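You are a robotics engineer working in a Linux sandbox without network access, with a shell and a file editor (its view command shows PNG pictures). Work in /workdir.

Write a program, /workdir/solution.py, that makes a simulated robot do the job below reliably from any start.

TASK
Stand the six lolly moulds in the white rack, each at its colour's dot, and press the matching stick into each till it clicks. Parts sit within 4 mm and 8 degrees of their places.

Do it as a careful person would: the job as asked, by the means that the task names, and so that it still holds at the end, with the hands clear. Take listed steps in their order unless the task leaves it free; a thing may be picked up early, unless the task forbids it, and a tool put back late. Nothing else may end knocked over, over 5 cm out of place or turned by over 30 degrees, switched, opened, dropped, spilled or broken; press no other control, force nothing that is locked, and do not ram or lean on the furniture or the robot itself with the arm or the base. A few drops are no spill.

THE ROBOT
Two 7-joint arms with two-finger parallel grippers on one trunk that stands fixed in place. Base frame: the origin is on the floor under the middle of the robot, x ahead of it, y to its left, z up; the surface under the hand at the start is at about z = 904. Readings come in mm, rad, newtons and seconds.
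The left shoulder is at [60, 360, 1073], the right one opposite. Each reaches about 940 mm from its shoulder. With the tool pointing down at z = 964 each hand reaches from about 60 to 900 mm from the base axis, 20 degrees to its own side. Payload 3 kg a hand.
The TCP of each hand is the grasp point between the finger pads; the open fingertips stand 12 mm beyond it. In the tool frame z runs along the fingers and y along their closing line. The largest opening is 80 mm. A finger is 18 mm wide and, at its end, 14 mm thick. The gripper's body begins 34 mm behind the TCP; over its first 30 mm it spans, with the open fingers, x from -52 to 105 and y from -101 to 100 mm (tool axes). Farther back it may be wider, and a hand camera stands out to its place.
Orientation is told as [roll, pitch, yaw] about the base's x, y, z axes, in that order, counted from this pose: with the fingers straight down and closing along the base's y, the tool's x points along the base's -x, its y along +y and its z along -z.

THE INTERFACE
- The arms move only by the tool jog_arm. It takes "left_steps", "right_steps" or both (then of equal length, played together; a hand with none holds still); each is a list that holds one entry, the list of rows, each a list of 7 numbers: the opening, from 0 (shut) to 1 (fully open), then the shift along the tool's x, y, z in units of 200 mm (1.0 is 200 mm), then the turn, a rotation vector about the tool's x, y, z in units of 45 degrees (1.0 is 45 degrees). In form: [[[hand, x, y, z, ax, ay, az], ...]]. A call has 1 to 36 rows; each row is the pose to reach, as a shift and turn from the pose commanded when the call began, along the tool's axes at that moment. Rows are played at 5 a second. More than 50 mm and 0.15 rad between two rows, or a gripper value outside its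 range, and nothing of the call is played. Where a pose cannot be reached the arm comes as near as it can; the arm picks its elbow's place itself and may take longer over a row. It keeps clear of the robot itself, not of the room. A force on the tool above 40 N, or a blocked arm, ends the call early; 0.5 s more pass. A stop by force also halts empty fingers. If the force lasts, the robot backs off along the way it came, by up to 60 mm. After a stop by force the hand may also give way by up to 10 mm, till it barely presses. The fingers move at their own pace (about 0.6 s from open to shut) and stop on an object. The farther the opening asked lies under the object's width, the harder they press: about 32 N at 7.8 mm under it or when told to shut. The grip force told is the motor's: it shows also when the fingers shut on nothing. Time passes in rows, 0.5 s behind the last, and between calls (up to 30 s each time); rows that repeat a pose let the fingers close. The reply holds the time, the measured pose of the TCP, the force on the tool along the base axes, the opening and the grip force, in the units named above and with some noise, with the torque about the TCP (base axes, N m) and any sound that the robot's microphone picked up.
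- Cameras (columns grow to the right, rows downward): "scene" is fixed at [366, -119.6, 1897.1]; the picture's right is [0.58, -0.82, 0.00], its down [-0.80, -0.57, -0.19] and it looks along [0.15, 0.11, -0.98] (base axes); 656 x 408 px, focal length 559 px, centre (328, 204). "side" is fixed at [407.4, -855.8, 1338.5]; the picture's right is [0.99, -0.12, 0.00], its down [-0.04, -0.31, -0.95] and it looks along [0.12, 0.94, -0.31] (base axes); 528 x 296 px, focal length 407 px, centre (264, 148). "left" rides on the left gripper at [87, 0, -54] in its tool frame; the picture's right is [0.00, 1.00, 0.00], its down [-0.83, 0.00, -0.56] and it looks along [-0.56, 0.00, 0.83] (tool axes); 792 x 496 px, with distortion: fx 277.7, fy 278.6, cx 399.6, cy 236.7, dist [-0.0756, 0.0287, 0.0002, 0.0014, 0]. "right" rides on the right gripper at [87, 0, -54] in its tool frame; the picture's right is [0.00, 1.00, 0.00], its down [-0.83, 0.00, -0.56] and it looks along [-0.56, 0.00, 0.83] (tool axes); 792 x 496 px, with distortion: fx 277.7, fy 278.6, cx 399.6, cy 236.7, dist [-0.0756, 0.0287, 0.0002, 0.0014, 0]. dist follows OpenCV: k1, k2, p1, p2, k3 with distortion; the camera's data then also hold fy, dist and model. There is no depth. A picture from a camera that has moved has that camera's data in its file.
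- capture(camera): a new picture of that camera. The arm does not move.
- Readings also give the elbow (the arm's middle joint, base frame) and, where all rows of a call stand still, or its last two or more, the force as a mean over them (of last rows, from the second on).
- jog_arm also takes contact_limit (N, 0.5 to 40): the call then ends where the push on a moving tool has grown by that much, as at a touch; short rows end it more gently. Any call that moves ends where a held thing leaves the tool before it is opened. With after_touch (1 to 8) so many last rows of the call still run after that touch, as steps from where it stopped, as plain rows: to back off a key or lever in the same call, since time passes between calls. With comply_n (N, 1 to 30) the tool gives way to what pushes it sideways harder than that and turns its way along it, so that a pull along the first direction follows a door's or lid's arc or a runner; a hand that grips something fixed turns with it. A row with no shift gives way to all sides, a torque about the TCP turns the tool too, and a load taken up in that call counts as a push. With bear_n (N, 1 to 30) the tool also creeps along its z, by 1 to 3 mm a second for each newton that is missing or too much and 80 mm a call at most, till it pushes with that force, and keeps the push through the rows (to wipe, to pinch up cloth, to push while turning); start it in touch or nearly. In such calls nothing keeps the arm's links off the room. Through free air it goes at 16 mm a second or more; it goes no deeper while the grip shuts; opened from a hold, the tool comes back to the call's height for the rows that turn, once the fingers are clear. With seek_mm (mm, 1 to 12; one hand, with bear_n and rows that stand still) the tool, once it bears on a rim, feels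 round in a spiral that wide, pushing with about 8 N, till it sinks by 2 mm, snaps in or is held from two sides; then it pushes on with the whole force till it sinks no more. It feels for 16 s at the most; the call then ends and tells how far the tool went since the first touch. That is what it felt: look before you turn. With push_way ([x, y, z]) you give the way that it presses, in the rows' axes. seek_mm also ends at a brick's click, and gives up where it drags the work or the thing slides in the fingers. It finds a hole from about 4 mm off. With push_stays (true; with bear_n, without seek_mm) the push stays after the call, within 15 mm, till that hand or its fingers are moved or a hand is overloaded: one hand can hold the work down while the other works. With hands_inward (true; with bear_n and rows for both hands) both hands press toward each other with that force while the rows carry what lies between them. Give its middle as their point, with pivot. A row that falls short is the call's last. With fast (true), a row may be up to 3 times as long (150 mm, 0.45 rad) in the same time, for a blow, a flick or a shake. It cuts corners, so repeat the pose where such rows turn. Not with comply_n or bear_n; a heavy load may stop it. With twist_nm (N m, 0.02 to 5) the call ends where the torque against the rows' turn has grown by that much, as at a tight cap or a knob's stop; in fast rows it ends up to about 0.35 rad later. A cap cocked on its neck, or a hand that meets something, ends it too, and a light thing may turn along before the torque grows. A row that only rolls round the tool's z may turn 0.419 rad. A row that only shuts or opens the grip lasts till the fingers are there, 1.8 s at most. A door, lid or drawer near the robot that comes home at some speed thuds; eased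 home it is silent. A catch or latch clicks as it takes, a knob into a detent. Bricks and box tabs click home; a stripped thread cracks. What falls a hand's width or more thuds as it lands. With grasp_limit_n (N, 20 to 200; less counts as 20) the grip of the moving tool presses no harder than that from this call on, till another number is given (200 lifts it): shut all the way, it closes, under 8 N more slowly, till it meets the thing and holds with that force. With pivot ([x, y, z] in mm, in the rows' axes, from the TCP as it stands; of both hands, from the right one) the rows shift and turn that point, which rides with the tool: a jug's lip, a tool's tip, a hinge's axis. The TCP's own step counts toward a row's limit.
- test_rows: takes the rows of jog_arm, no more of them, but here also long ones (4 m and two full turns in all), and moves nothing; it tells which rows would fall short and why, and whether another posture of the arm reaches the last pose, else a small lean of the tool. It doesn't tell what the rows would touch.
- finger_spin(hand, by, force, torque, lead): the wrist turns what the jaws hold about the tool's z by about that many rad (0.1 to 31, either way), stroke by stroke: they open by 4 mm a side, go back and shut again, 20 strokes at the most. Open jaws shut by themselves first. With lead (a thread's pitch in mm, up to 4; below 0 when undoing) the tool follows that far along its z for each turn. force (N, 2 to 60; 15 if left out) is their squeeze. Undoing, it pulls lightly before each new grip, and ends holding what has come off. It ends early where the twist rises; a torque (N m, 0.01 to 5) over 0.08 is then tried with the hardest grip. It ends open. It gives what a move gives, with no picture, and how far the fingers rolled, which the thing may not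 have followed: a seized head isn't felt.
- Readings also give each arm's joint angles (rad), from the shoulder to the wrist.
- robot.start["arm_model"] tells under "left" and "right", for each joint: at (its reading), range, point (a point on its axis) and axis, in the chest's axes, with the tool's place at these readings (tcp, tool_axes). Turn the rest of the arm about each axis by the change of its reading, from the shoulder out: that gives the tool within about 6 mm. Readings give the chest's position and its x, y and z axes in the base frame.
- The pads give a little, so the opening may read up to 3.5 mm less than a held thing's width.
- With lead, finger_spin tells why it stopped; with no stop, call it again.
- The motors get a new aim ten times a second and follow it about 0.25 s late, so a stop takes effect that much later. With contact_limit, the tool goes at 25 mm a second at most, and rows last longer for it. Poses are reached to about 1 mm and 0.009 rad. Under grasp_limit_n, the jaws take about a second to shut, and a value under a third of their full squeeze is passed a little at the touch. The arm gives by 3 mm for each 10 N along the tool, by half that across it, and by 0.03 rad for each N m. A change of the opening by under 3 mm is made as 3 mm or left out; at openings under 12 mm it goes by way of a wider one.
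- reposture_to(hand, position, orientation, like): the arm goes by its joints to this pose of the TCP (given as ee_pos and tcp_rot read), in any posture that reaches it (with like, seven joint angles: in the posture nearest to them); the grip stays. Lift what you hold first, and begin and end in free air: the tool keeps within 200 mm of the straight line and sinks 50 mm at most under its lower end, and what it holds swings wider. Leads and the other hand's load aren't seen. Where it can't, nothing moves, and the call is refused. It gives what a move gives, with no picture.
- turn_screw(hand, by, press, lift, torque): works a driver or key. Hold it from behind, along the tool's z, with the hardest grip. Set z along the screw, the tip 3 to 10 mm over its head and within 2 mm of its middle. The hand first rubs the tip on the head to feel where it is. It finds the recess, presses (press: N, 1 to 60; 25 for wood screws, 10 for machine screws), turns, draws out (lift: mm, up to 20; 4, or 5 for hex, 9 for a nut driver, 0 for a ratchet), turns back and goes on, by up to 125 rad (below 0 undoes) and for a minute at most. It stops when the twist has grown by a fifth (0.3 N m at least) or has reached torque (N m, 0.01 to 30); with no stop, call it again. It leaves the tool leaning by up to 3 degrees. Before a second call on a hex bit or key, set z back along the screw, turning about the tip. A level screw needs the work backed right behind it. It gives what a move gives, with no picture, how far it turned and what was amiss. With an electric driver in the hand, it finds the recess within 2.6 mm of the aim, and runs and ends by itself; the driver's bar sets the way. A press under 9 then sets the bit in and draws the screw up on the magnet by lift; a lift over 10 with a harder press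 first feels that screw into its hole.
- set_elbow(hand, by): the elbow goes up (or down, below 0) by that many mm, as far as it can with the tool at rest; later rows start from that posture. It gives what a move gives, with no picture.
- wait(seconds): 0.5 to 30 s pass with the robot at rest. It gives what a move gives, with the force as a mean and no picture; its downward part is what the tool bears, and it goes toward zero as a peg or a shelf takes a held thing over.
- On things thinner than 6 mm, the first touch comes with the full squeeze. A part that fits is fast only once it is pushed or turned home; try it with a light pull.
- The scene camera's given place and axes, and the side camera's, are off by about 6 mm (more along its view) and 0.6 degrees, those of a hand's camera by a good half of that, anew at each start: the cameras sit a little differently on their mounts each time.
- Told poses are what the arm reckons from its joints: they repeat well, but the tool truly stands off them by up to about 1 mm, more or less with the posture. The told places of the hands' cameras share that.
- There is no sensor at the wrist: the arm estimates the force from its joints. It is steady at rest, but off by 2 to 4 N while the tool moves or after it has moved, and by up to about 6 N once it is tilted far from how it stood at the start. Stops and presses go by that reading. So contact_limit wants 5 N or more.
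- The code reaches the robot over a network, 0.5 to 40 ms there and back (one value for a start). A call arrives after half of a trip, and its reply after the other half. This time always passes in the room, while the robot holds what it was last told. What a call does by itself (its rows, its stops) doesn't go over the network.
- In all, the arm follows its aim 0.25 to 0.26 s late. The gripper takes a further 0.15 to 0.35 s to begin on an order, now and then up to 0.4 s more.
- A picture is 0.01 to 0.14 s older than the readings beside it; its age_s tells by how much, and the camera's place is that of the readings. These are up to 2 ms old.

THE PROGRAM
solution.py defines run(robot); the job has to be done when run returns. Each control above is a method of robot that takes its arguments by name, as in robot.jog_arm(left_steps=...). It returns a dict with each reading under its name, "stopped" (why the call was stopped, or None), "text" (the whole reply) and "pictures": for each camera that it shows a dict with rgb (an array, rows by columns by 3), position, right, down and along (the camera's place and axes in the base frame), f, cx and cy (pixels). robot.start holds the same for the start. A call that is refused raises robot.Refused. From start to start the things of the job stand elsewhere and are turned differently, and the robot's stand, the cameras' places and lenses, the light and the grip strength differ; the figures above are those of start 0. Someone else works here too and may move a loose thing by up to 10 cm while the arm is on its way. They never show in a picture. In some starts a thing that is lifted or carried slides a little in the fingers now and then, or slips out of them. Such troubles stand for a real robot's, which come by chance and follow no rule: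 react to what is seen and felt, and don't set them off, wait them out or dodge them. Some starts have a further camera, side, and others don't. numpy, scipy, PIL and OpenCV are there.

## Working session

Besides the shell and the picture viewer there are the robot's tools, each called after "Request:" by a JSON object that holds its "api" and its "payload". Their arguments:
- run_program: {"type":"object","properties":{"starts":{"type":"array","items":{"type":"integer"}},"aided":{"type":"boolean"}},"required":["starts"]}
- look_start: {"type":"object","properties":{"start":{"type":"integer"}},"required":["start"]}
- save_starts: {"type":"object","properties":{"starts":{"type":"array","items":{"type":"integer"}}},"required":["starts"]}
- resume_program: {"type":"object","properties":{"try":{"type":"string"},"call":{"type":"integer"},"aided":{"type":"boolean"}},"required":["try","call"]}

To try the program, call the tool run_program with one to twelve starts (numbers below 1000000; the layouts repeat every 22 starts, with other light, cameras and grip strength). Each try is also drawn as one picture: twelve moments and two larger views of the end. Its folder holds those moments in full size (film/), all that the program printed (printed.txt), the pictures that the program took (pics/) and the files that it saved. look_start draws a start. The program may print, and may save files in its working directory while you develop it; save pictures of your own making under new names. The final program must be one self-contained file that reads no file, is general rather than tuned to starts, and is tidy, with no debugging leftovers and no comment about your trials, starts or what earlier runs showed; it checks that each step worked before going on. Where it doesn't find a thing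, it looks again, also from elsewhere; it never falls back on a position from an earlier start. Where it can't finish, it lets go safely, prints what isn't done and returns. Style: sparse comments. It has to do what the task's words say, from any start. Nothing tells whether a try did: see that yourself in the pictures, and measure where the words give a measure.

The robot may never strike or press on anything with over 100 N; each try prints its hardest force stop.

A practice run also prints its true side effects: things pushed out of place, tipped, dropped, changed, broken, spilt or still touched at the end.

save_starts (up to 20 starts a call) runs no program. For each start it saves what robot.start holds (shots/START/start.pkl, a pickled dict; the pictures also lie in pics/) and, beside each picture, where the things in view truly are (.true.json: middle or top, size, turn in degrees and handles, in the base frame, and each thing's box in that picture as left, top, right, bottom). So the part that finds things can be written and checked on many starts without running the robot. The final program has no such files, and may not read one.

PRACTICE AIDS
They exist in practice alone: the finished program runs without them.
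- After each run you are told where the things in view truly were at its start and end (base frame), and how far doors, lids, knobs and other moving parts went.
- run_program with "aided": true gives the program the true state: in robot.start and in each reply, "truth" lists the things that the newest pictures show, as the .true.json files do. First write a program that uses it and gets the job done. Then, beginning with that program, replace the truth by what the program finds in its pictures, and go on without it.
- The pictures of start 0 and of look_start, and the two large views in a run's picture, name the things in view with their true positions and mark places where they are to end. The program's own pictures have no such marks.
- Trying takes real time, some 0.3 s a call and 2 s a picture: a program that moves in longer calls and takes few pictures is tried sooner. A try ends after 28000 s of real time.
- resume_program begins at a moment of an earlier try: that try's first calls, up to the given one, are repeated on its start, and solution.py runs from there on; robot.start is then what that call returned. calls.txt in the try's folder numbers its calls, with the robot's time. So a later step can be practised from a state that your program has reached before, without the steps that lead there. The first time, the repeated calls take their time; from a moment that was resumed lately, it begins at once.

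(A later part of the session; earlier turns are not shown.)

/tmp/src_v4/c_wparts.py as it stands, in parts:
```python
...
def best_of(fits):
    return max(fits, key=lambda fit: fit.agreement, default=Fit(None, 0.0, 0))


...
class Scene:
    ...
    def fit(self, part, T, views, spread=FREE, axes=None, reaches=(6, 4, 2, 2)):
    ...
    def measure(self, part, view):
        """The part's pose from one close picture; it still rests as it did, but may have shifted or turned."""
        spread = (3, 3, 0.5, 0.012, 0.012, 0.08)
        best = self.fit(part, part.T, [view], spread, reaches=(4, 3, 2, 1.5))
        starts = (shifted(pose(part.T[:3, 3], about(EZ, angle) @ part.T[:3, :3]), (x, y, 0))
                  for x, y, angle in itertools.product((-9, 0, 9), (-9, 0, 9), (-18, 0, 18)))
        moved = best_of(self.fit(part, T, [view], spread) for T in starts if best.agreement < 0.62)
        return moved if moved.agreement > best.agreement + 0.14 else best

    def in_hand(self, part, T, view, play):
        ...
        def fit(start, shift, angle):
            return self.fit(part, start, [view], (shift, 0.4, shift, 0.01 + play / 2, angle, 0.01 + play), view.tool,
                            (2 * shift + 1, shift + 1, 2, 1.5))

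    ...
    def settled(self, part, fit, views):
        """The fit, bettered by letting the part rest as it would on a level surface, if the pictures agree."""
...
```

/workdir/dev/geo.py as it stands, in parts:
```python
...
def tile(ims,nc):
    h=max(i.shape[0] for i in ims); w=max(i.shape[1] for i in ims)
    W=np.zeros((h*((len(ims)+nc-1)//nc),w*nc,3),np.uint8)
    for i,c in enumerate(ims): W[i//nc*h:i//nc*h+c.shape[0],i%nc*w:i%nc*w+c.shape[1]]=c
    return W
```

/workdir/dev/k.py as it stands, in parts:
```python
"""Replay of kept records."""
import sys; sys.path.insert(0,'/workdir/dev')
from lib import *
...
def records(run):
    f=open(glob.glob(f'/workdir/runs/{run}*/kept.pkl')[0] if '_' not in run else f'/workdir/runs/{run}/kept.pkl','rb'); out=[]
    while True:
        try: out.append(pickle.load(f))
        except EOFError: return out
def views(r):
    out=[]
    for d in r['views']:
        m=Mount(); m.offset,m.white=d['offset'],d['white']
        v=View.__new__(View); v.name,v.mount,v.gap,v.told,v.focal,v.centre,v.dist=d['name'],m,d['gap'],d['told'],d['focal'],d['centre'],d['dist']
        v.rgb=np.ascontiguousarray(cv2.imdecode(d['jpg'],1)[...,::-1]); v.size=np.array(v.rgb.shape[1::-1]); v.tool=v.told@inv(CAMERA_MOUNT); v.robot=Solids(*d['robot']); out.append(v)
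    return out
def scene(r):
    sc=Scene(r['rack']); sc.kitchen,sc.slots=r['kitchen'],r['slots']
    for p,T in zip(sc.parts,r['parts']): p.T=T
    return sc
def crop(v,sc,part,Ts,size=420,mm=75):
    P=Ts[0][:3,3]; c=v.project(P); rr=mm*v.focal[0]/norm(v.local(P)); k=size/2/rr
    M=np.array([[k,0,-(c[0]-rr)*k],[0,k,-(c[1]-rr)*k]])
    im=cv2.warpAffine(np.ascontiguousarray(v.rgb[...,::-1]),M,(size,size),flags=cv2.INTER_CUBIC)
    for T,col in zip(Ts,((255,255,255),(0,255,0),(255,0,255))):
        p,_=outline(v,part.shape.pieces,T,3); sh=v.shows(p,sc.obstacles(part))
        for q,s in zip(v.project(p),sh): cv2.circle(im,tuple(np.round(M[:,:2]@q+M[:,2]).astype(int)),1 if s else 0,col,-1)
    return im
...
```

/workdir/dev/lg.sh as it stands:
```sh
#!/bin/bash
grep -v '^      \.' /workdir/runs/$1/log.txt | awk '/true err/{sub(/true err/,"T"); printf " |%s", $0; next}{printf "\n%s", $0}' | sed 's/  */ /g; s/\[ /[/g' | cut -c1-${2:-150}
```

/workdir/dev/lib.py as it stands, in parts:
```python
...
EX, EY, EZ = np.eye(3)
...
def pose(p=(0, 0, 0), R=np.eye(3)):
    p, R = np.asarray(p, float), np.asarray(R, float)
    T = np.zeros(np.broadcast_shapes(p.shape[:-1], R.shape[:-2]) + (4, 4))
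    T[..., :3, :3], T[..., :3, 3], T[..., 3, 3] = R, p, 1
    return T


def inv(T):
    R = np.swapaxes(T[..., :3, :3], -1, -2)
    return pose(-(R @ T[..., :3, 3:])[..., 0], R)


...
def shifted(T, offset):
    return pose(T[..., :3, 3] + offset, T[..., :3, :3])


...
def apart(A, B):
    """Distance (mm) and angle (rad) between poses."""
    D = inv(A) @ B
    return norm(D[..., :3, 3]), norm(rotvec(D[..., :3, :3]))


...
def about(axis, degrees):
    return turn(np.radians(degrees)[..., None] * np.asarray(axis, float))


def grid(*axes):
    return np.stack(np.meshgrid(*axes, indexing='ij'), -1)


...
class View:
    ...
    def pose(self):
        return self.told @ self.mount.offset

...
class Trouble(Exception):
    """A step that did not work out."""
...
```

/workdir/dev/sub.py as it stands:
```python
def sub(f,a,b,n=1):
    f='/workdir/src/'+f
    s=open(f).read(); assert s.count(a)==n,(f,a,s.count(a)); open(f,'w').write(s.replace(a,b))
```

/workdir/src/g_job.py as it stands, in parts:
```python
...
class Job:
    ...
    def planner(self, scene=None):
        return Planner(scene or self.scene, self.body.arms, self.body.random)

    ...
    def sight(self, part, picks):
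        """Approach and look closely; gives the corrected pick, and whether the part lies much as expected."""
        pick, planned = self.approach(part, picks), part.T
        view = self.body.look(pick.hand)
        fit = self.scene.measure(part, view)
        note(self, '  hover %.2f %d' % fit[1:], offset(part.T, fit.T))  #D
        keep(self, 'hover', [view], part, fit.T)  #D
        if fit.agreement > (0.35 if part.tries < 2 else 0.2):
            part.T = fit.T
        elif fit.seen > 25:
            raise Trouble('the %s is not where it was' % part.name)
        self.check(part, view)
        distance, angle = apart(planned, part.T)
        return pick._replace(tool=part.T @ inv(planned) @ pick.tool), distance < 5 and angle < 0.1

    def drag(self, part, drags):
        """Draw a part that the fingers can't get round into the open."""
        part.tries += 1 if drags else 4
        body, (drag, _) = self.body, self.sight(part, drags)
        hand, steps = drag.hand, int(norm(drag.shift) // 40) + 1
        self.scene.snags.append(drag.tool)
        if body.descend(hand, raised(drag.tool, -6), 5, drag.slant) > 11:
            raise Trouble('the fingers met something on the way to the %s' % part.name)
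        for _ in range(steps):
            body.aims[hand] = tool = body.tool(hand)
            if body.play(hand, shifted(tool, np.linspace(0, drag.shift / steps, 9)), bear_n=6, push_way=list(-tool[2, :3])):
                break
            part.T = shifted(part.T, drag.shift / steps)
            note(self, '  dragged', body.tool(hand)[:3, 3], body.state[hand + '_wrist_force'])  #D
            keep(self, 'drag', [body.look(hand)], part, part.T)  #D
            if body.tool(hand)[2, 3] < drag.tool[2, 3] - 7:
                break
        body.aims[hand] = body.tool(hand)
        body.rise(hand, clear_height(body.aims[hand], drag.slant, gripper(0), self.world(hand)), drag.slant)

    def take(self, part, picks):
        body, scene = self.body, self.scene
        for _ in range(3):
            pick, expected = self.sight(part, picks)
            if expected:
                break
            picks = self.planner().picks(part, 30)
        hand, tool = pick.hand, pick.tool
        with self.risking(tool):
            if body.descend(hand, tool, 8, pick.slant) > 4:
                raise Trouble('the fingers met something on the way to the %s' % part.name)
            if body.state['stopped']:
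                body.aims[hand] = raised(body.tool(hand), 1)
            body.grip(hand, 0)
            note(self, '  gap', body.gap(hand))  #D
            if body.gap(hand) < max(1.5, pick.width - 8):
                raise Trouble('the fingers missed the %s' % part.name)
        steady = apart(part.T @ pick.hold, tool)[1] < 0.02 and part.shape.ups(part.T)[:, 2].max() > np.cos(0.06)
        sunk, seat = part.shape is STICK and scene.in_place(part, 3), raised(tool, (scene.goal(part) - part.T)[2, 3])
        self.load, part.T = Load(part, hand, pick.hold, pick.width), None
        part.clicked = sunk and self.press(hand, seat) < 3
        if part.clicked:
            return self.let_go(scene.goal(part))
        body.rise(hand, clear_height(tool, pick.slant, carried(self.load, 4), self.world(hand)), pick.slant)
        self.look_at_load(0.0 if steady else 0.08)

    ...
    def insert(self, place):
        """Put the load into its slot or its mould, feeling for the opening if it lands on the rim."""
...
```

Request:
{"api": "run_program", "payload": {"starts": [49,44,46,47,48,51], "aided": true}}

```text
start 49: the program ran to its end; ended at 768 s after 300 calls; force stops 0; side effects: none; picture: runs/023_start49/film.png
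truly, at the start (base frame, mm): red lolly mould middle [813.0, -172.0, 954.0], turned -90.0 degrees; orange lolly mould middle [841.0, -387.0, 922.0], turned -86.0 degrees; yellow lolly mould middle [878.0, 77.0, 914.0], turned 150.0 degrees; green lolly mould middle [813.0, -226.0, 954.0], turned -90.0 degrees; blue lolly mould middle [813.0, -118.0, 954.0], turned -90.0 degrees; purple lolly mould middle [907.0, -60.0, 922.0], turned 177.0 degrees; red lolly stick middle [632.0, -233.0, 929.0], turned 179.0 degrees; orange lolly stick middle [517.0, 72.0, 919.0], turned 128.0 degrees; yellow lolly stick middle [584.0, -280.0, 965.0], turned -90.0 degrees; green lolly stick middle [584.0, -64.0, 965.0], turned -90.0 degrees; blue lolly stick middle [584.0, -172.0, 965.0], turned -90.0 degrees; purple lolly stick middle [584.0, -118.0, 965.0], turned -90.0 degrees; toaster lever middle [711.0, 180.0, 1030.0], slid to -0.0 (shut 0.0, open 76.0); toaster browning dial middle [602.0, 150.0, 942.0], turned to 100.0 degrees (shut 0.0, open 250.0); kitchen scale tare button middle [569.0, -526.0, 923.0], slid to -0.0 (shut 0.0, open 2.0); kitchen scale middle [660.0, -480.0, 913.0], turned -96.0 degrees
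truly, at the end (base frame, mm): red lolly mould middle [702.0, -12.0, 961.0], turned -90.0 degrees; orange lolly mould middle [705.0, -65.0, 961.0], turned -90.0 degrees; yellow lolly mould middle [703.0, -120.0, 961.0], turned -90.0 degrees; green lolly mould middle [703.0, -173.0, 961.0], turned 90.0 degrees; blue lolly mould middle [704.0, -228.0, 961.0], turned 90.0 degrees; purple lolly mould middle [703.0, -281.0, 961.0], turned -90.0 degrees; red lolly stick middle [702.0, -13.0, 998.0], turned 90.0 degrees; orange lolly stick middle [704.0, -65.0, 998.0], turned 90.0 degrees; yellow lolly stick middle [703.0, -120.0, 999.0], turned -90.0 degrees; green lolly stick middle [703.0, -173.0, 998.0], turned -90.0 degrees; blue lolly stick middle [704.0, -228.0, 999.0], turned -90.0 degrees; purple lolly stick middle [703.0, -280.0, 998.0], turned -90.0 degrees; kitchen scale tare button middle [569.0, -526.0, 923.0], slid to -0.0 (shut 0.0, open 2.0); kettle switch middle [624.0, 402.0, 942.0], turned to 0.0 degrees (shut 0.0, open 14.0); kettle lid middle [721.0, 454.0, 1119.0], turned to -0.0 degrees (shut 0.0, open 82.0); mug middle [605.0, -650.0, 951.0], turned -110.0 degrees
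truly, parts that move: toaster lever slides from 0 (shut) to 76 (open) mm: -0 at the start, -0 to -0 on the way, -0 at the end; toaster browning dial turns from 0 (shut) to 250 (open) degrees: 100 at the start, 100 to 100 on the way, 100 at the end; kitchen scale tare button slides from 0 (shut) to 2 (open) mm: -0 at the start, -0 to -0 on the way, -0 at the end; toaster cancel button slides from 0 (shut) to 2 (open) mm: -0 at the start, -0 to -0 on the way, -0 at the end; kettle switch turns from 0 (shut) to 14 (open) degrees: 0 at the start, 0 to 0 on the way, 0 at the end; kettle lid turns from 0 (shut) to 82 (open) degrees: -0 at the start, -0 to -0 on the way, -0 at the end; dial turns from 0 (shut) to 355 (open) degrees: 0 at the start, 0 to 0 on the way, 0 at the end
All six moulds stand in the rack with their sticks in.
sim 768 real 1875 cpu 312

start 44: the program ran to its end; ended at 552 s after 257 calls; force stops 0; side effects: none; picture: runs/023_start44/film.png
truly, at the start (base frame, mm): red lolly mould middle [713.0, -72.0, 954.0], turned -90.0 degrees; orange lolly mould middle [646.0, -247.0, 944.0], turned 146.0 degrees; yellow lolly mould middle [807.0, 76.0, 914.0], turned 103.0 degrees; green lolly mould middle [713.0, -126.0, 954.0], turned -90.0 degrees; blue lolly mould middle [713.0, -18.0, 954.0], turned -90.0 degrees; purple lolly mould middle [676.0, 48.0, 954.0], turned -66.0 degrees; red lolly stick middle [532.0, -149.0, 929.0], turned 15.0 degrees; orange lolly stick middle [531.0, 120.0, 929.0], turned 1.0 degrees; yellow lolly stick middle [447.0, -196.0, 951.0], turned -90.0 degrees; green lolly stick middle [484.0, 36.0, 965.0], turned -90.0 degrees; blue lolly stick middle [484.0, -72.0, 965.0], turned -90.0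 degrees; purple lolly stick middle [484.0, -18.0, 965.0], turned -90.0 degrees; toaster lever middle [611.0, 280.0, 1030.0], slid to -0.0 (shut 0.0, open 76.0); toaster browning dial middle [502.0, 250.0, 942.0], turned to 100.0 degrees (shut 0.0, open 250.0); kitchen scale middle [560.0, -380.0, 913.0], turned -96.0 degrees; toaster middle [642.0, 280.0, 999.0], turned -90.0 degrees
truly, at the end (base frame, mm): red lolly mould middle [604.0, 90.0, 961.0], turned -91.0 degrees; orange lolly mould middle [605.0, 35.0, 961.0], turned -90.0 degrees; yellow lolly mould middle [604.0, -19.0, 961.0], turned -90.0 degrees; green lolly mould middle [605.0, -72.0, 961.0], turned -90.0 degrees; blue lolly mould middle [604.0, -127.0, 961.0], turned -90.0 degrees; purple lolly mould middle [604.0, -181.0, 961.0], turned -90.0 degrees; red lolly stick middle [604.0, 90.0, 998.0], turned 89.0 degrees; orange lolly stick middle [605.0, 36.0, 998.0], turned 90.0 degrees; yellow lolly stick middle [604.0, -18.0, 998.0], turned -90.0 degrees; green lolly stick middle [605.0, -71.0, 998.0], turned -90.0 degrees; blue lolly stick middle [604.0, -127.0, 998.0], turned -90.0 degrees; purple lolly stick middle [604.0, -181.0, 998.0], turned -90.0 degrees; kitchen scale tare button middle [469.0, -426.0, 923.0], slid to -0.0 (shut 0.0, open 2.0); mug middle [505.0, -550.0, 951.0], turned -110.0 degrees; kettle lid middle [621.0, 554.0, 1119.0], turned to -0.0 degrees (shut 0.0, open 82.0); kettle switch middle [524.0, 502.0, 942.0], turned to 0.0 degrees (shut 0.0, open 14.0)
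truly, parts that move: toaster lever slides from 0 (shut) to 76 (open) mm: -0 at the start, -0 to -0 on the way, -0 at the end; toaster browning dial turns from 0 (shut) to 250 (open) degrees: 100 at the start, 100 to 100 on the way, 100 at the end; kitchen scale tare button slides from 0 (shut) to 2 (open) mm: -0 at the start, -0 to -0 on the way, -0 at the end; dial turns from 0 (shut) to 355 (open) degrees: 0 at the start, 0 to 0 on the way, 0 at the end; kettle lid turns from 0 (shut) to 82 (open) degrees: -0 at the start, -0 to -0 on the way, -0 at the end; kettle switch turns from 0 (shut) to 14 (open) degrees: 0 at the start, 0 to 0 on the way, 0 at the end; toaster cancel button slides from 0 (shut) to 2 (open) mm: -0 at the start, -0 to -0 on the way, -0 at the end
All six moulds stand in the rack with their sticks in.
sim 552 real 1389 cpu 155

start 46: the program ran to its end; ended at 666 s after 293 calls; force stops 0; side effects: none; picture: runs/023_start46/film.png
truly, at the start (base frame, mm): red lolly mould middle [713.0, -72.0, 954.0], turned -90.0 degrees; orange lolly mould middle [713.0, -180.0, 954.0], turned -90.0 degrees; yellow lolly mould middle [713.0, 90.0, 954.0], turned -90.0 degrees; green lolly mould middle [713.0, -126.0, 954.0], turned -90.0 degrees; blue lolly mould middle [713.0, -18.0, 954.0], turned -90.0 degrees; purple lolly mould middle [713.0, 36.0, 954.0], turned -90.0 degrees; red lolly stick middle [525.0, -126.0, 929.0], turned -174.0 degrees; orange lolly stick middle [522.0, 123.0, 929.0], turned -123.0 degrees; yellow lolly stick middle [441.0, -196.0, 951.0], turned -165.0 degrees; green lolly stick middle [528.0, 37.0, 929.0], turned 176.0 degrees; blue lolly stick middle [484.0, -72.0, 965.0], turned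 -90.0 degrees; purple lolly stick middle [484.0, -18.0, 965.0], turned -90.0 degrees; toaster lever middle [611.0, 280.0, 1030.0], slid to -0.0 (shut 0.0, open 76.0); toaster browning dial middle [502.0, 250.0, 942.0], turned to 100.0 degrees (shut 0.0, open 250.0); toaster cancel button middle [505.0, 310.0, 942.0], slid to -0.0 (shut 0.0, open 2.0); toaster middle [642.0, 280.0, 999.0], turned -90.0 degrees
truly, at the end (base frame, mm): red lolly mould middle [602.0, 90.0, 961.0], turned -90.0 degrees; orange lolly mould middle [604.0, 36.0, 961.0], turned -90.0 degrees; yellow lolly mould middle [603.0, -18.0, 961.0], turned -90.0 degrees; green lolly mould middle [604.0, -73.0, 961.0], turned 90.0 degrees; blue lolly mould middle [604.0, -126.0, 961.0], turned -90.0 degrees; purple lolly mould middle [604.0, -180.0, 961.0], turned -90.0 degrees; red lolly stick middle [602.0, 90.0, 998.0], turned 91.0 degrees; orange lolly stick middle [604.0, 35.0, 998.0], turned 90.0 degrees; yellow lolly stick middle [603.0, -18.0, 998.0], turned -89.0 degrees; green lolly stick middle [604.0, -73.0, 998.0], turned 91.0 degrees; blue lolly stick middle [604.0, -125.0, 998.0], turned -90.0 degrees; purple lolly stick middle [604.0, -180.0, 998.0], turned -89.0 degrees; kitchen scale tare button middle [469.0, -426.0, 923.0], slid to -0.0 (shut 0.0, open 2.0); kettle lid middle [621.0, 555.0, 1119.0], turned to -0.0 degrees (shut 0.0, open 82.0); mug middle [505.0, -550.0, 951.0], turned -110.0 degrees; kettle switch middle [523.0, 503.0, 942.0], turned to 0.0 degrees (shut 0.0, open 14.0)
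truly, parts that move: toaster lever slides from 0 (shut) to 76 (open) mm: -0 at the start, -0 to -0 on the way, -0 at the end; toaster browning dial turns from 0 (shut) to 250 (open) degrees: 100 at the start, 100 to 100 on the way, 100 at the end; toaster cancel button slides from 0 (shut) to 2 (open) mm: -0 at the start, -0 to -0 on the way, -0 at the end; dial turns from 0 (shut) to 355 (open) degrees: 0 at the start, 0 to 0 on the way, 0 at the end; kitchen scale tare button slides from 0 (shut) to 2 (open) mm: -0 at the start, -0 to -0 on the way, -0 at the end; kettle lid turns from 0 (shut) to 82 (open) degrees: -0 at the start, -0 to -0 on the way, -0 at the end; kettle switch turns from 0 (shut) to 14 (open) degrees: 0 at the start, 0 to 0 on the way, 0 at the end
322 TROUBLE the left hand did not arrive: stopped in row 12 (left hand): the held thing left the tool; the commanded pose is now the measured one
418 TROUBLE the left hand did not arrive: stopped in row 5 (left hand): the held thing left the tool; the commanded pose is now the measured one
All six moulds stand in the rack with their sticks in.
sim 665 real 1600 cpu 229

start 47: the program ran to its end; ended at 455 s after 217 calls; force stops 0; side effects: none; picture: runs/023_start47/film.png
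truly, at the start (base frame, mm): red lolly mould middle [763.0, -22.0, 954.0], turned -90.0 degrees; orange lolly mould middle [711.0, -207.0, 944.0], turned -10.0 degrees; yellow lolly mould middle [763.0, 140.0, 954.0], turned -90.0 degrees; green lolly mould middle [763.0, -76.0, 954.0], turned -90.0 degrees; blue lolly mould middle [763.0, 32.0, 954.0], turned -90.0 degrees; purple lolly mould middle [763.0, 86.0, 954.0], turned -90.0 degrees; red lolly stick middle [534.0, -76.0, 965.0], turned -90.0 degrees; orange lolly stick middle [409.0, 269.0, 919.0], turned 132.0 degrees; yellow lolly stick middle [534.0, -130.0, 965.0], turned -90.0 degrees; green lolly stick middle [534.0, 86.0, 965.0], turned -90.0 degrees; blue lolly stick middle [534.0, -22.0, 965.0], turned -90.0 degrees; purple lolly stick middle [534.0, 32.0, 965.0], turned -90.0 degrees; toaster lever middle [661.0, 330.0, 1030.0], slid to -0.0 (shut 0.0, open 76.0); toaster browning dial middle [552.0, 300.0, 942.0], turned to 100.0 degrees (shut 0.0, open 250.0); toaster middle [692.0, 330.0, 999.0], turned -90.0 degrees; kitchen scale middle [610.0, -330.0, 913.0], turned -96.0 degrees
truly, at the end (base frame, mm): red lolly mould middle [653.0, 140.0, 961.0], turned 90.0 degrees; orange lolly mould middle [653.0, 86.0, 961.0], turned 90.0 degrees; yellow lolly mould middle [653.0, 32.0, 961.0], turned -90.0 degrees; green lolly mould middle [654.0, -22.0, 961.0], turned -90.0 degrees; blue lolly mould middle [654.0, -76.0, 961.0], turned -90.0 degrees; purple lolly mould middle [654.0, -130.0, 961.0], turned -90.0 degrees; red lolly stick middle [653.0, 141.0, 998.0], turned -90.0 degrees; orange lolly stick middle [653.0, 87.0, 998.0], turned -90.0 degrees; yellow lolly stick middle [653.0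, 31.0, 998.0], turned -90.0 degrees; green lolly stick middle [654.0, -21.0, 998.0], turned -90.0 degrees; blue lolly stick middle [654.0, -76.0, 998.0], turned -90.0 degrees; purple lolly stick middle [654.0, -130.0, 999.0], turned -90.0 degrees; kitchen scale tare button middle [519.0, -376.0, 923.0], slid to -0.0 (shut 0.0, open 2.0); mug middle [555.0, -500.0, 951.0], turned -110.0 degrees; toaster cancel button middle [555.0, 360.0, 942.0], slid to -0.0 (shut 0.0, open 2.0); toaster browning dial middle [552.0, 300.0, 942.0], turned to 100.0 degrees (shut 0.0, open 250.0)
truly, parts that move: toaster lever slides from 0 (shut) to 76 (open) mm: -0 at the start, -0 to -0 on the way, -0 at the end; toaster browning dial turns from 0 (shut) to 250 (open) degrees: 100 at the start, 100 to 100 on the way, 100 at the end; toaster cancel button slides from 0 (shut) to 2 (open) mm: -0 at the start, -0 to -0 on the way, -0 at the end; dial turns from 0 (shut) to 355 (open) degrees: 0 at the start, 0 to 0 on the way, 0 at the end; kitchen scale tare button slides from 0 (shut) to 2 (open) mm: -0 at the start, -0 to -0 on the way, -0 at the end; kettle switch turns from 0 (shut) to 14 (open) degrees: 0 at the start, 0 to 0 on the way, 0 at the end
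All six moulds stand in the rack with their sticks in.
sim 454 real 1019 cpu 80

start 48: the program ran to its end; ended at 828 s after 338 calls; force stops 0; side effects: none; picture: runs/023_start48/film.png
truly, at the start (base frame, mm): red lolly mould middle [763.0, -22.0, 954.0], turned -90.0 degrees; orange lolly mould middle [742.0, -247.0, 914.0], turned -155.0 degrees; yellow lolly mould middle [872.0, 147.0, 914.0], turned 108.0 degrees; green lolly mould middle [763.0, -76.0, 954.0], turned -90.0 degrees; blue lolly mould middle [718.0, 26.0, 954.0], turned 76.0 degrees; purple lolly mould middle [726.0, 85.0, 954.0], turned -113.0 degrees; red lolly stick middle [583.0, -91.0, 929.0], turned -15.0 degrees; orange lolly stick middle [391.0, 213.0, 919.0], turned 114.0 degrees; yellow lolly stick middle [495.0, -183.0, 951.0], turned 22.0 degrees; green lolly stick middle [534.0, 86.0, 965.0], turned -90.0 degrees; blue lolly stick middle [534.0, -22.0, 965.0], turned -90.0 degrees; purple lolly stick middle [534.0, 32.0, 965.0], turned -90.0 degrees; kitchen scale middle [610.0, -330.0, 913.0], turned -96.0 degrees; kitchen scale tare button middle [519.0, -376.0, 923.0], slid to -0.0 (shut 0.0, open 2.0); toaster lever middle [661.0, 330.0, 1030.0], slid to -0.0 (shut 0.0, open 76.0); measuring jug middle [795.0, -370.0, 976.0], turned 90.0 degrees
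truly, at the end (base frame, mm): red lolly mould middle [653.0, 140.0, 961.0], turned 91.0 degrees; orange lolly mould middle [653.0, 87.0, 961.0], turned 90.0 degrees; yellow lolly mould middle [654.0, 33.0, 961.0], turned 90.0 degrees; green lolly mould middle [653.0, -22.0, 961.0], turned -90.0 degrees; blue lolly mould middle [655.0, -76.0, 961.0], turned 90.0 degrees; purple lolly mould middle [654.0, -129.0, 961.0], turned -90.0 degrees; red lolly stick middle [653.0, 140.0, 998.0], turned 90.0 degrees; orange lolly stick middle [653.0, 88.0, 998.0], turned -90.0 degrees; yellow lolly stick middle [654.0, 33.0, 999.0], turned 90.0 degrees; green lolly stick middle [653.0, -22.0, 999.0], turned -90.0 degrees; blue lolly stick middle [655.0, -76.0, 998.0], turned -90.0 degrees; purple lolly stick middle [654.0, -128.0, 998.0], turned -90.0 degrees; kitchen scale tare button middle [519.0, -376.0, 923.0], slid to -0.0 (shut 0.0, open 2.0); mug middle [555.0, -500.0, 951.0], turned -110.0 degrees; toaster cancel button middle [555.0, 360.0, 942.0], slid to -0.0 (shut 0.0, open 2.0); toaster browning dial middle [552.0, 300.0, 942.0], turned to 100.0 degrees (shut 0.0, open 250.0)
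truly, parts that move: kitchen scale tare button slides from 0 (shut) to 2 (open) mm: -0 at the start, -0 to -0 on the way, -0 at the end; toaster lever slides from 0 (shut) to 76 (open) mm: -0 at the start, -0 to -0 on the way, -0 at the end; toaster browning dial turns from 0 (shut) to 250 (open) degrees: 100 at the start, 100 to 100 on the way, 100 at the end; dial turns from 0 (shut) to 355 (open) degrees: 0 at the start, 0 to 0 on the way, 0 at the end; toaster cancel button slides from 0 (shut) to 2 (open) mm: -0 at the start, -0 to -0 on the way, -0 at the end; top drawer slides from 0 (shut) to 475 (open) mm: 0 at the start, 0 to 0 on the way, 0 at the end; second drawer slides from 0 (shut) to 475 (open) mm: 0 at the start, 0 to 0 on the way, 0 at the end; kettle switch turns from 0 (shut) to 14 (open) degrees: 0 at the start, 0 to 0 on the way, 0 at the end
249 TROUBLE the orange mould is not where it was
364 TROUBLE the orange mould does not show in the hand
All six moulds stand in the rack with their sticks in.
sim 827 real 1999 cpu 267

start 51: the program ran to its end; ended at 614 s after 257 calls; force stops 0; side effects: none; picture: runs/023_start51/film.png
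truly, at the start (base frame, mm): red lolly mould middle [763.0, -122.0, 954.0], turned -90.0 degrees; orange lolly mould middle [763.0, -230.0, 954.0], turned -90.0 degrees; yellow lolly mould middle [727.0, 111.0, 948.0], turned -50.0 degrees; green lolly mould middle [763.0, -176.0, 954.0], turned -90.0 degrees; blue lolly mould middle [763.0, -68.0, 954.0], turned -90.0 degrees; purple lolly mould middle [763.0, -14.0, 954.0], turned -90.0 degrees; red lolly stick middle [353.0, -188.0, 919.0], turned -92.0 degrees; orange lolly stick middle [575.0, 69.0, 929.0], turned -6.0 degrees; yellow lolly stick middle [563.0, -297.0, 919.0], turned -37.0 degrees; green lolly stick middle [581.0, -17.0, 929.0], turned -8.0 degrees; blue lolly stick middle [534.0, -122.0, 965.0], turned -90.0 degrees; purple lolly stick middle [534.0, -68.0, 965.0], turned -90.0 degrees; toaster lever middle [661.0, 230.0, 1030.0], slid to -0.0 (shut 0.0, open 76.0); toaster browning dial middle [552.0, 200.0, 942.0], turned to 100.0 degrees (shut 0.0, open 250.0); toaster middle [692.0, 230.0, 999.0], turned -90.0 degrees; kitchen scale tare button middle [519.0, -476.0, 923.0], slid to -0.0 (shut 0.0, open 2.0)
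truly, at the end (base frame, mm): red lolly mould middle [654.0, 39.0, 961.0], turned -89.0 degrees; orange lolly mould middle [656.0, -15.0, 961.0], turned 91.0 degrees; yellow lolly mould middle [656.0, -69.0, 961.0], turned -89.0 degrees; green lolly mould middle [656.0, -122.0, 961.0], turned -89.0 degrees; blue lolly mould middle [657.0, -177.0, 961.0], turned -89.0 degrees; purple lolly mould middle [658.0, -230.0, 961.0], turned -89.0 degrees; red lolly stick middle [654.0, 38.0, 998.0], turned -88.0 degrees; orange lolly stick middle [656.0, -15.0, 998.0], turned 91.0 degrees; yellow lolly stick middle [656.0, -70.0, 998.0], turned 91.0 degrees; green lolly stick middle [656.0, -123.0, 999.0], turned 91.0 degrees; blue lolly stick middle [657.0, -177.0, 998.0], turned -89.0 degrees; purple lolly stick middle [658.0, -231.0, 998.0], turned -89.0 degrees; kitchen scale tare button middle [519.0, -476.0, 923.0], slid to -0.0 (shut 0.0, open 2.0); kettle switch middle [574.0, 452.0, 942.0], turned to 0.0 degrees (shut 0.0, open 14.0); kettle lid middle [671.0, 504.0, 1119.0], turned to -0.0 degrees (shut 0.0, open 82.0); mug middle [555.0, -600.0, 951.0], turned -110.0 degrees
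truly, parts that move: toaster lever slides from 0 (shut) to 76 (open) mm: -0 at the start, -0 to -0 on the way, -0 at the end; toaster browning dial turns from 0 (shut) to 250 (open) degrees: 100 at the start, 100 to 100 on the way, 100 at the end; kitchen scale tare button slides from 0 (shut) to 2 (open) mm: -0 at the start, -0 to -0 on the way, -0 at the end; toaster cancel button slides from 0 (shut) to 2 (open) mm: -0 at the start, -0 to -0 on the way, -0 at the end; kettle switch turns from 0 (shut) to 14 (open) degrees: 0 at the start, 0 to 0 on the way, 0 at the end; kettle lid turns from 0 (shut) to 82 (open) degrees: -0 at the start, -0 to -0 on the way, -0 at the end; dial turns from 0 (shut) to 355 (open) degrees: 0 at the start, 0 to 0 on the way, 0 at the end
All six moulds stand in the rack with their sticks in.
sim 614 real 1450 cpu 203
```

```bash
cd /workdir && cat > dev/odd.sh <<'E'
#!/bin/bash
# anomalies of a run number
for d in /workdir/runs/$1_*; do echo "== $(basename $d): takes $(grep -c ' take ' $d/log.txt) surveys $(grep -c ' survey ' $d/log.txt)"
grep -E '!!|refused|TROUBLE|thud|passed its limit|blocked|True$|DRAG|dragged|crack' $d/log.txt | grep -v ' press ' | sed 's/  */ /g' | cut -c1-${2:-170}
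grep -E 'lowered' $d/log.txt | awk '($3>2.5||$3<-3||$4!=0||$5!=0)' | sed 's/  */ /g'
grep -E ' press ' $d/log.txt | grep False | sed 's/  */ /g'
grep -E 'survey' $d/log.txt | grep "'" | sed 's/  */ /g'
done
E
chmod +x dev/odd.sh; dev/odd.sh 023; bash dev/lg.sh 023_start48 | awk '$1>=190 && $1<=480'
```

```text
== 023_start44: takes 17 surveys 2
== 023_start46: takes 18 surveys 4
322 TROUBLE the left hand did not arrive: stopped in row 12 (left hand): the held thing left the tool; the commanded pose is now the measured one
418 TROUBLE the left hand did not arrive: stopped in row 5 (left hand): the held thing left the tool; the commanded pose is now the measured one
505 press -1.4 [-1.9, 0.3, 7.7] False
== 023_start47: takes 14 surveys 2
294 press 0.5 [-0.5, -1.4, 4.8] False
== 023_start48: takes 21 surveys 4
249 TROUBLE the orange mould is not where it was
364 TROUBLE the orange mould does not show in the hand
== 023_start49: takes 20 surveys 3
65 take yellow mould right cost 126.2 tilt 38 yaw 89 DRAG [ -6.5 -24.1 -0. ] op 0
73 dragged [858.7 31.3 938. ] [5.2, 5.9, 4.9]
== 023_start51: takes 17 surveys 2
194 gap 37.5
196 hand 0.82 184 [-0. -0.1 0.6 -0.1 0.2 0.1] | T [-0.7 -0.3 -0.4] tilt 1/0
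204 put stop cost 3.0 tilt 0 yaw 40 [425. 106.2 944.3] False
204 hand 0.86 185 [-0.2 0. 0.1 -0. 0.1 0. ] | T [-0.2 0. 0.2] tilt 0/1
216 take green mould right cost 0.0 tilt 0 yaw 130 [0. 0. 30.] w 23.0 op 35
216 hover 0.71 111 [-0.3 0.8 -0. -0.2 -0.2 0. ] | T [-1.3 0.1 0.3] tilt 0/0
220 gap 22.1
221 hand 0.73 138 [-0.6 0.2 0.6 -0.2 0.3 0.1] | T [-1.3 0.4 -0.2] tilt 1/0
225 put goal cost 0.0 tilt 0 yaw 90 [649.2 -23.1 961.5] False
225 hand 0.81 138 [-0.2 0.1 0.1 -0.1 -0. 0.1] | T [-1.2 0.3 -0.9] tilt 0/0
230 lowered -0.7 0 0 [-0.5, 0.0, 1.3]
249 take orange mould right cost 7.1 tilt 13 yaw -72 [0. -8.3 22.5] w 39.0 op 53
249 hover 0.34 130 [-0.9 -1.5 0.2 -0.3 -0.1 -2.9] | T [0.6 -2.4 2. ] tilt 93/88
249 TROUBLE the orange mould is not where it was
283 survey [653.3 4.6 914.5] []
283 pressing? orange mould 7.3 8.0
283 pressing? yellow mould 8.7 8.7
321 take orange mould right cost 7.9 tilt 12 yaw -72 [0. -7.5 29.1] w 39.0 op 55
321 hover 0.31 119 [0.9 -0.1 0. -0.1 0. 0.7] | T [1.1 -0.4 3. ] tilt 91/88
326 gap 34.0
328 hand 0.28 147 [-0.6 1. 0.3 -3.1 -0.7 -0.8] | T [0. -1.2 2.5] tilt 92/88
337 put stop cost 7.7 tilt 8 yaw 9 [425. 106.2 914.5] False
337 hand 0.26 147 [-0.2 0. -0. -0.2 0.1 0.1] | T [0.4 0.3 2.7] tilt 88/91
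348 take orange mould right cost 4.7 tilt 28 yaw 10 [0. -8.5 30. ] w 39.0 op 51
348 hover 0.26 118 [1. 1.4 0. -0.1 0.1 -2.4] | T [1. 0.6 0.5] tilt 88/88
352 gap 34.0
354 hand 0.30 132 [-0.6 0. 0.4 -0.1 -0.1 0.1] | T [1.8 -0.5 -0.4] tilt 88/88
364 put stop cost 4.1 tilt 60 yaw 120 [439.8 66.2 944.3] False
364 hand 0.08 131 [-0.2 -0. -0.2 0. 0. -0. ] | T [-1.5 -0.4 -1.8] tilt 0/176
364 TROUBLE the orange mould does not show in the hand
373 put stop cost 4.1 tilt 60 yaw 120 [439.8 66.2 944.3] False
410 survey [653.4 4.6 914.5] []
410 pressing? yellow mould 8.5 8.5
449 take yellow mould left cost 8.5 tilt 17 yaw -162 [0. -8.5 -28. ] w 39.0 op 51
449 hover 0.91 120 [1.3 0.7 0.2 0. -0. 0.2] | T [0.2 -0.3 0.7] tilt 88/88
453 gap 33.8
455 hand 0.71 139 [-0.4 -0.1 0.1 0.1 0.1 -0.3] | T [-0.9 0.1 0.2] tilt 88/88
466 put stop cost 7.6 tilt 17 yaw -11 [348.8 -133.4 914.5] False
466 hand 0.84 140 [0.9 0. 0. 0.1 0.2 -0.1] | T [-0.3 -0.1 0.1] tilt 88/88
```

```bash
cd /workdir && cat > /tmp/e3.py <<'E'
import sys; sys.path.insert(0,'/workdir/dev')
from sub import sub
sub('c_wparts.py', """        \"\"\"The part's pose from one close picture; it still rests as it did, but may have shifted or turned.\"\"\"
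        spread = (3, 3, 0.5, 0.012, 0.012, 0.08)
        best = self.fit(part, part.T, [view], spread, reaches=(4, 3, 2, 1.5))
        starts = (shifted(pose(part.T[:3, 3], about(EZ, angle) @ part.T[:3, :3]), (x, y, 0))
                  for x, y, angle in itertools.product((-9, 0, 9), (-9, 0, 9), (-18, 0, 18)))
        moved = best_of(self.fit(part, T, [view], spread) for T in starts if best.agreement < 0.62)
""", """        \"\"\"The part's pose from one close picture; it may have shifted or turned, or lie the other way round.\"\"\"
        spread, R = (3, 3, 0.5, 0.012, 0.012, 0.08), part.T[:3, :3]
        best = self.fit(part, part.T, [view], spread, reaches=(4, 3, 2, 1.5))
        turns = np.array([*(about(EZ, [-18, 0, 18, 180]) @ R), R @ about(EX, 180)])
        starts = pose(part.T[:3, 3] + grid([-9, 0, 9], [-9, 0, 9], [0]).reshape(-1, 1, 3), turns).reshape(-1, 4, 4)
        moved = best_of(self.fit(part, T, [view], spread) for T in starts if best.agreement < 0.62)
""")
sub('g_job.py', """        \"\"\"Approach and look closely; gives the corrected pick, and whether the part lies much as expected.\"\"\"
""", """        \"\"\"Approach and look closely; gives the corrected pick if the part lies much as expected.\"\"\"
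""")
sub('g_job.py', """        return pick._replace(tool=part.T @ inv(planned) @ pick.tool), distance < 5 and angle < 0.1
""", """        return pick._replace(tool=part.T @ inv(planned) @ pick.tool) if distance < 5 and angle < 0.1 else None
""")
sub('g_job.py', """        body, (drag, _) = self.body, self.sight(part, drags)
""", """        body, drag = self.body, self.sight(part, drags)
        if drag is None:
            return
""")
sub('g_job.py', """        for _ in range(3):
            pick, expected = self.sight(part, picks)
            if expected:
                break
            picks = self.planner().picks(part, 30)
""", """        pick = self.sight(part, picks) or self.sight(part, self.planner().picks(part, 30))
        if pick is None:
            raise Trouble('the %s is hard to make out' % part.name)
""")
E
python3 /tmp/e3.py && bash dev/build.sh && cat > dev/t_flip.py <<'E'
from k import *
import time
np.set_printoptions(precision=1,suppress=True,linewidth=200)
R=records('023_start48'); ims=[]
for r in R:
    if r['kind']=='hover' and int(r['time']) in (249,321,348):
        sc=scene(r); part=sc.parts[r['part']]; v=views(r)[0]; t0=time.time()
        f=sc.measure(part,v); print(r['time'],f.agreement,f.seen,f.T[:3,3]-r['truth'][part.name]['centre'],np.degrees(apart(f.T,part.T)[1]),time.time()-t0)
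        ims.append(crop(v,sc,part,[part.T,f.T]))
cv2.imwrite('/workdir/v/a.png',tile(ims,3))
E
cd dev && OMP_NUM_THREADS=1 python3 t_flip.py
```

```text
249.2 0.696378458585388 90 [-0.8  0.9  1.5] 179.4694375937572 0.45959949493408203
321.2 0.5246055113384408 83 [-0.7  3.3  2.9] 177.316468104102 0.4070427417755127
348.4 0.8413398703078272 76 [ 0.8 -0.9  0.1] 179.9834782809724 0.40987110137939453
```

View /workdir/v/a.png

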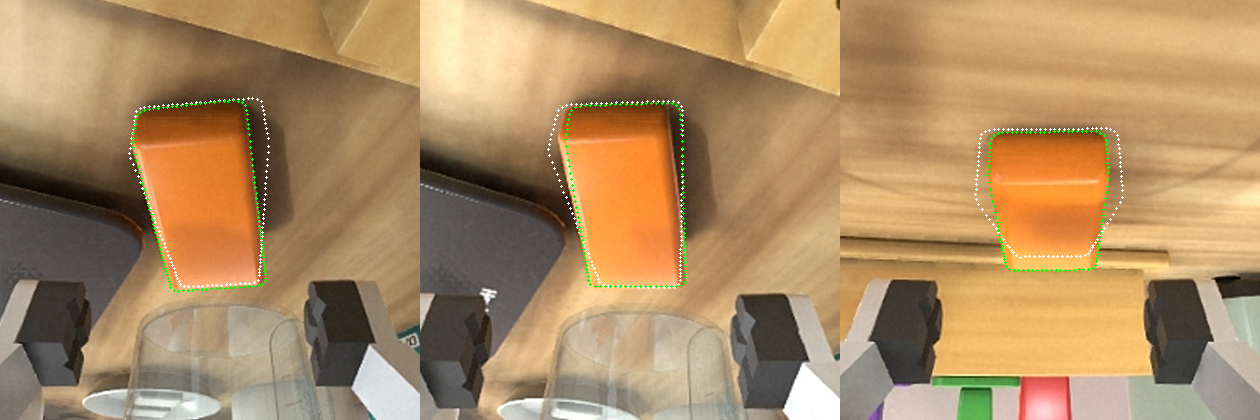

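```bash
cd /workdir && cat > /tmp/e4.py <<'E'
import sys; sys.path.insert(0,'/workdir/dev')
from sub import sub
sub('c_wparts.py', """        return moved if moved.agreement > best.agreement + 0.14 else best
""", """        return self.settled(part, moved, [view]) if moved.agreement > best.agreement + 0.14 else best
""")
E
python3 /tmp/e4.py && bash dev/build.sh dev && cd dev && OMP_NUM_THREADS=1 python3 t_flip.py
```

```text
249.2 0.7571481104408473 90 [-0.6 -0.   0.5] 179.55548648406813 0.7480778694152832
321.2 0.509709960863306 83 [0.2 0.3 0.5] 177.87379440136698 1.2429721355438232
348.4 0.8314074620798492 76 [-0.3 -1.   0.4] 179.99927777096468 0.8442935943603516
```

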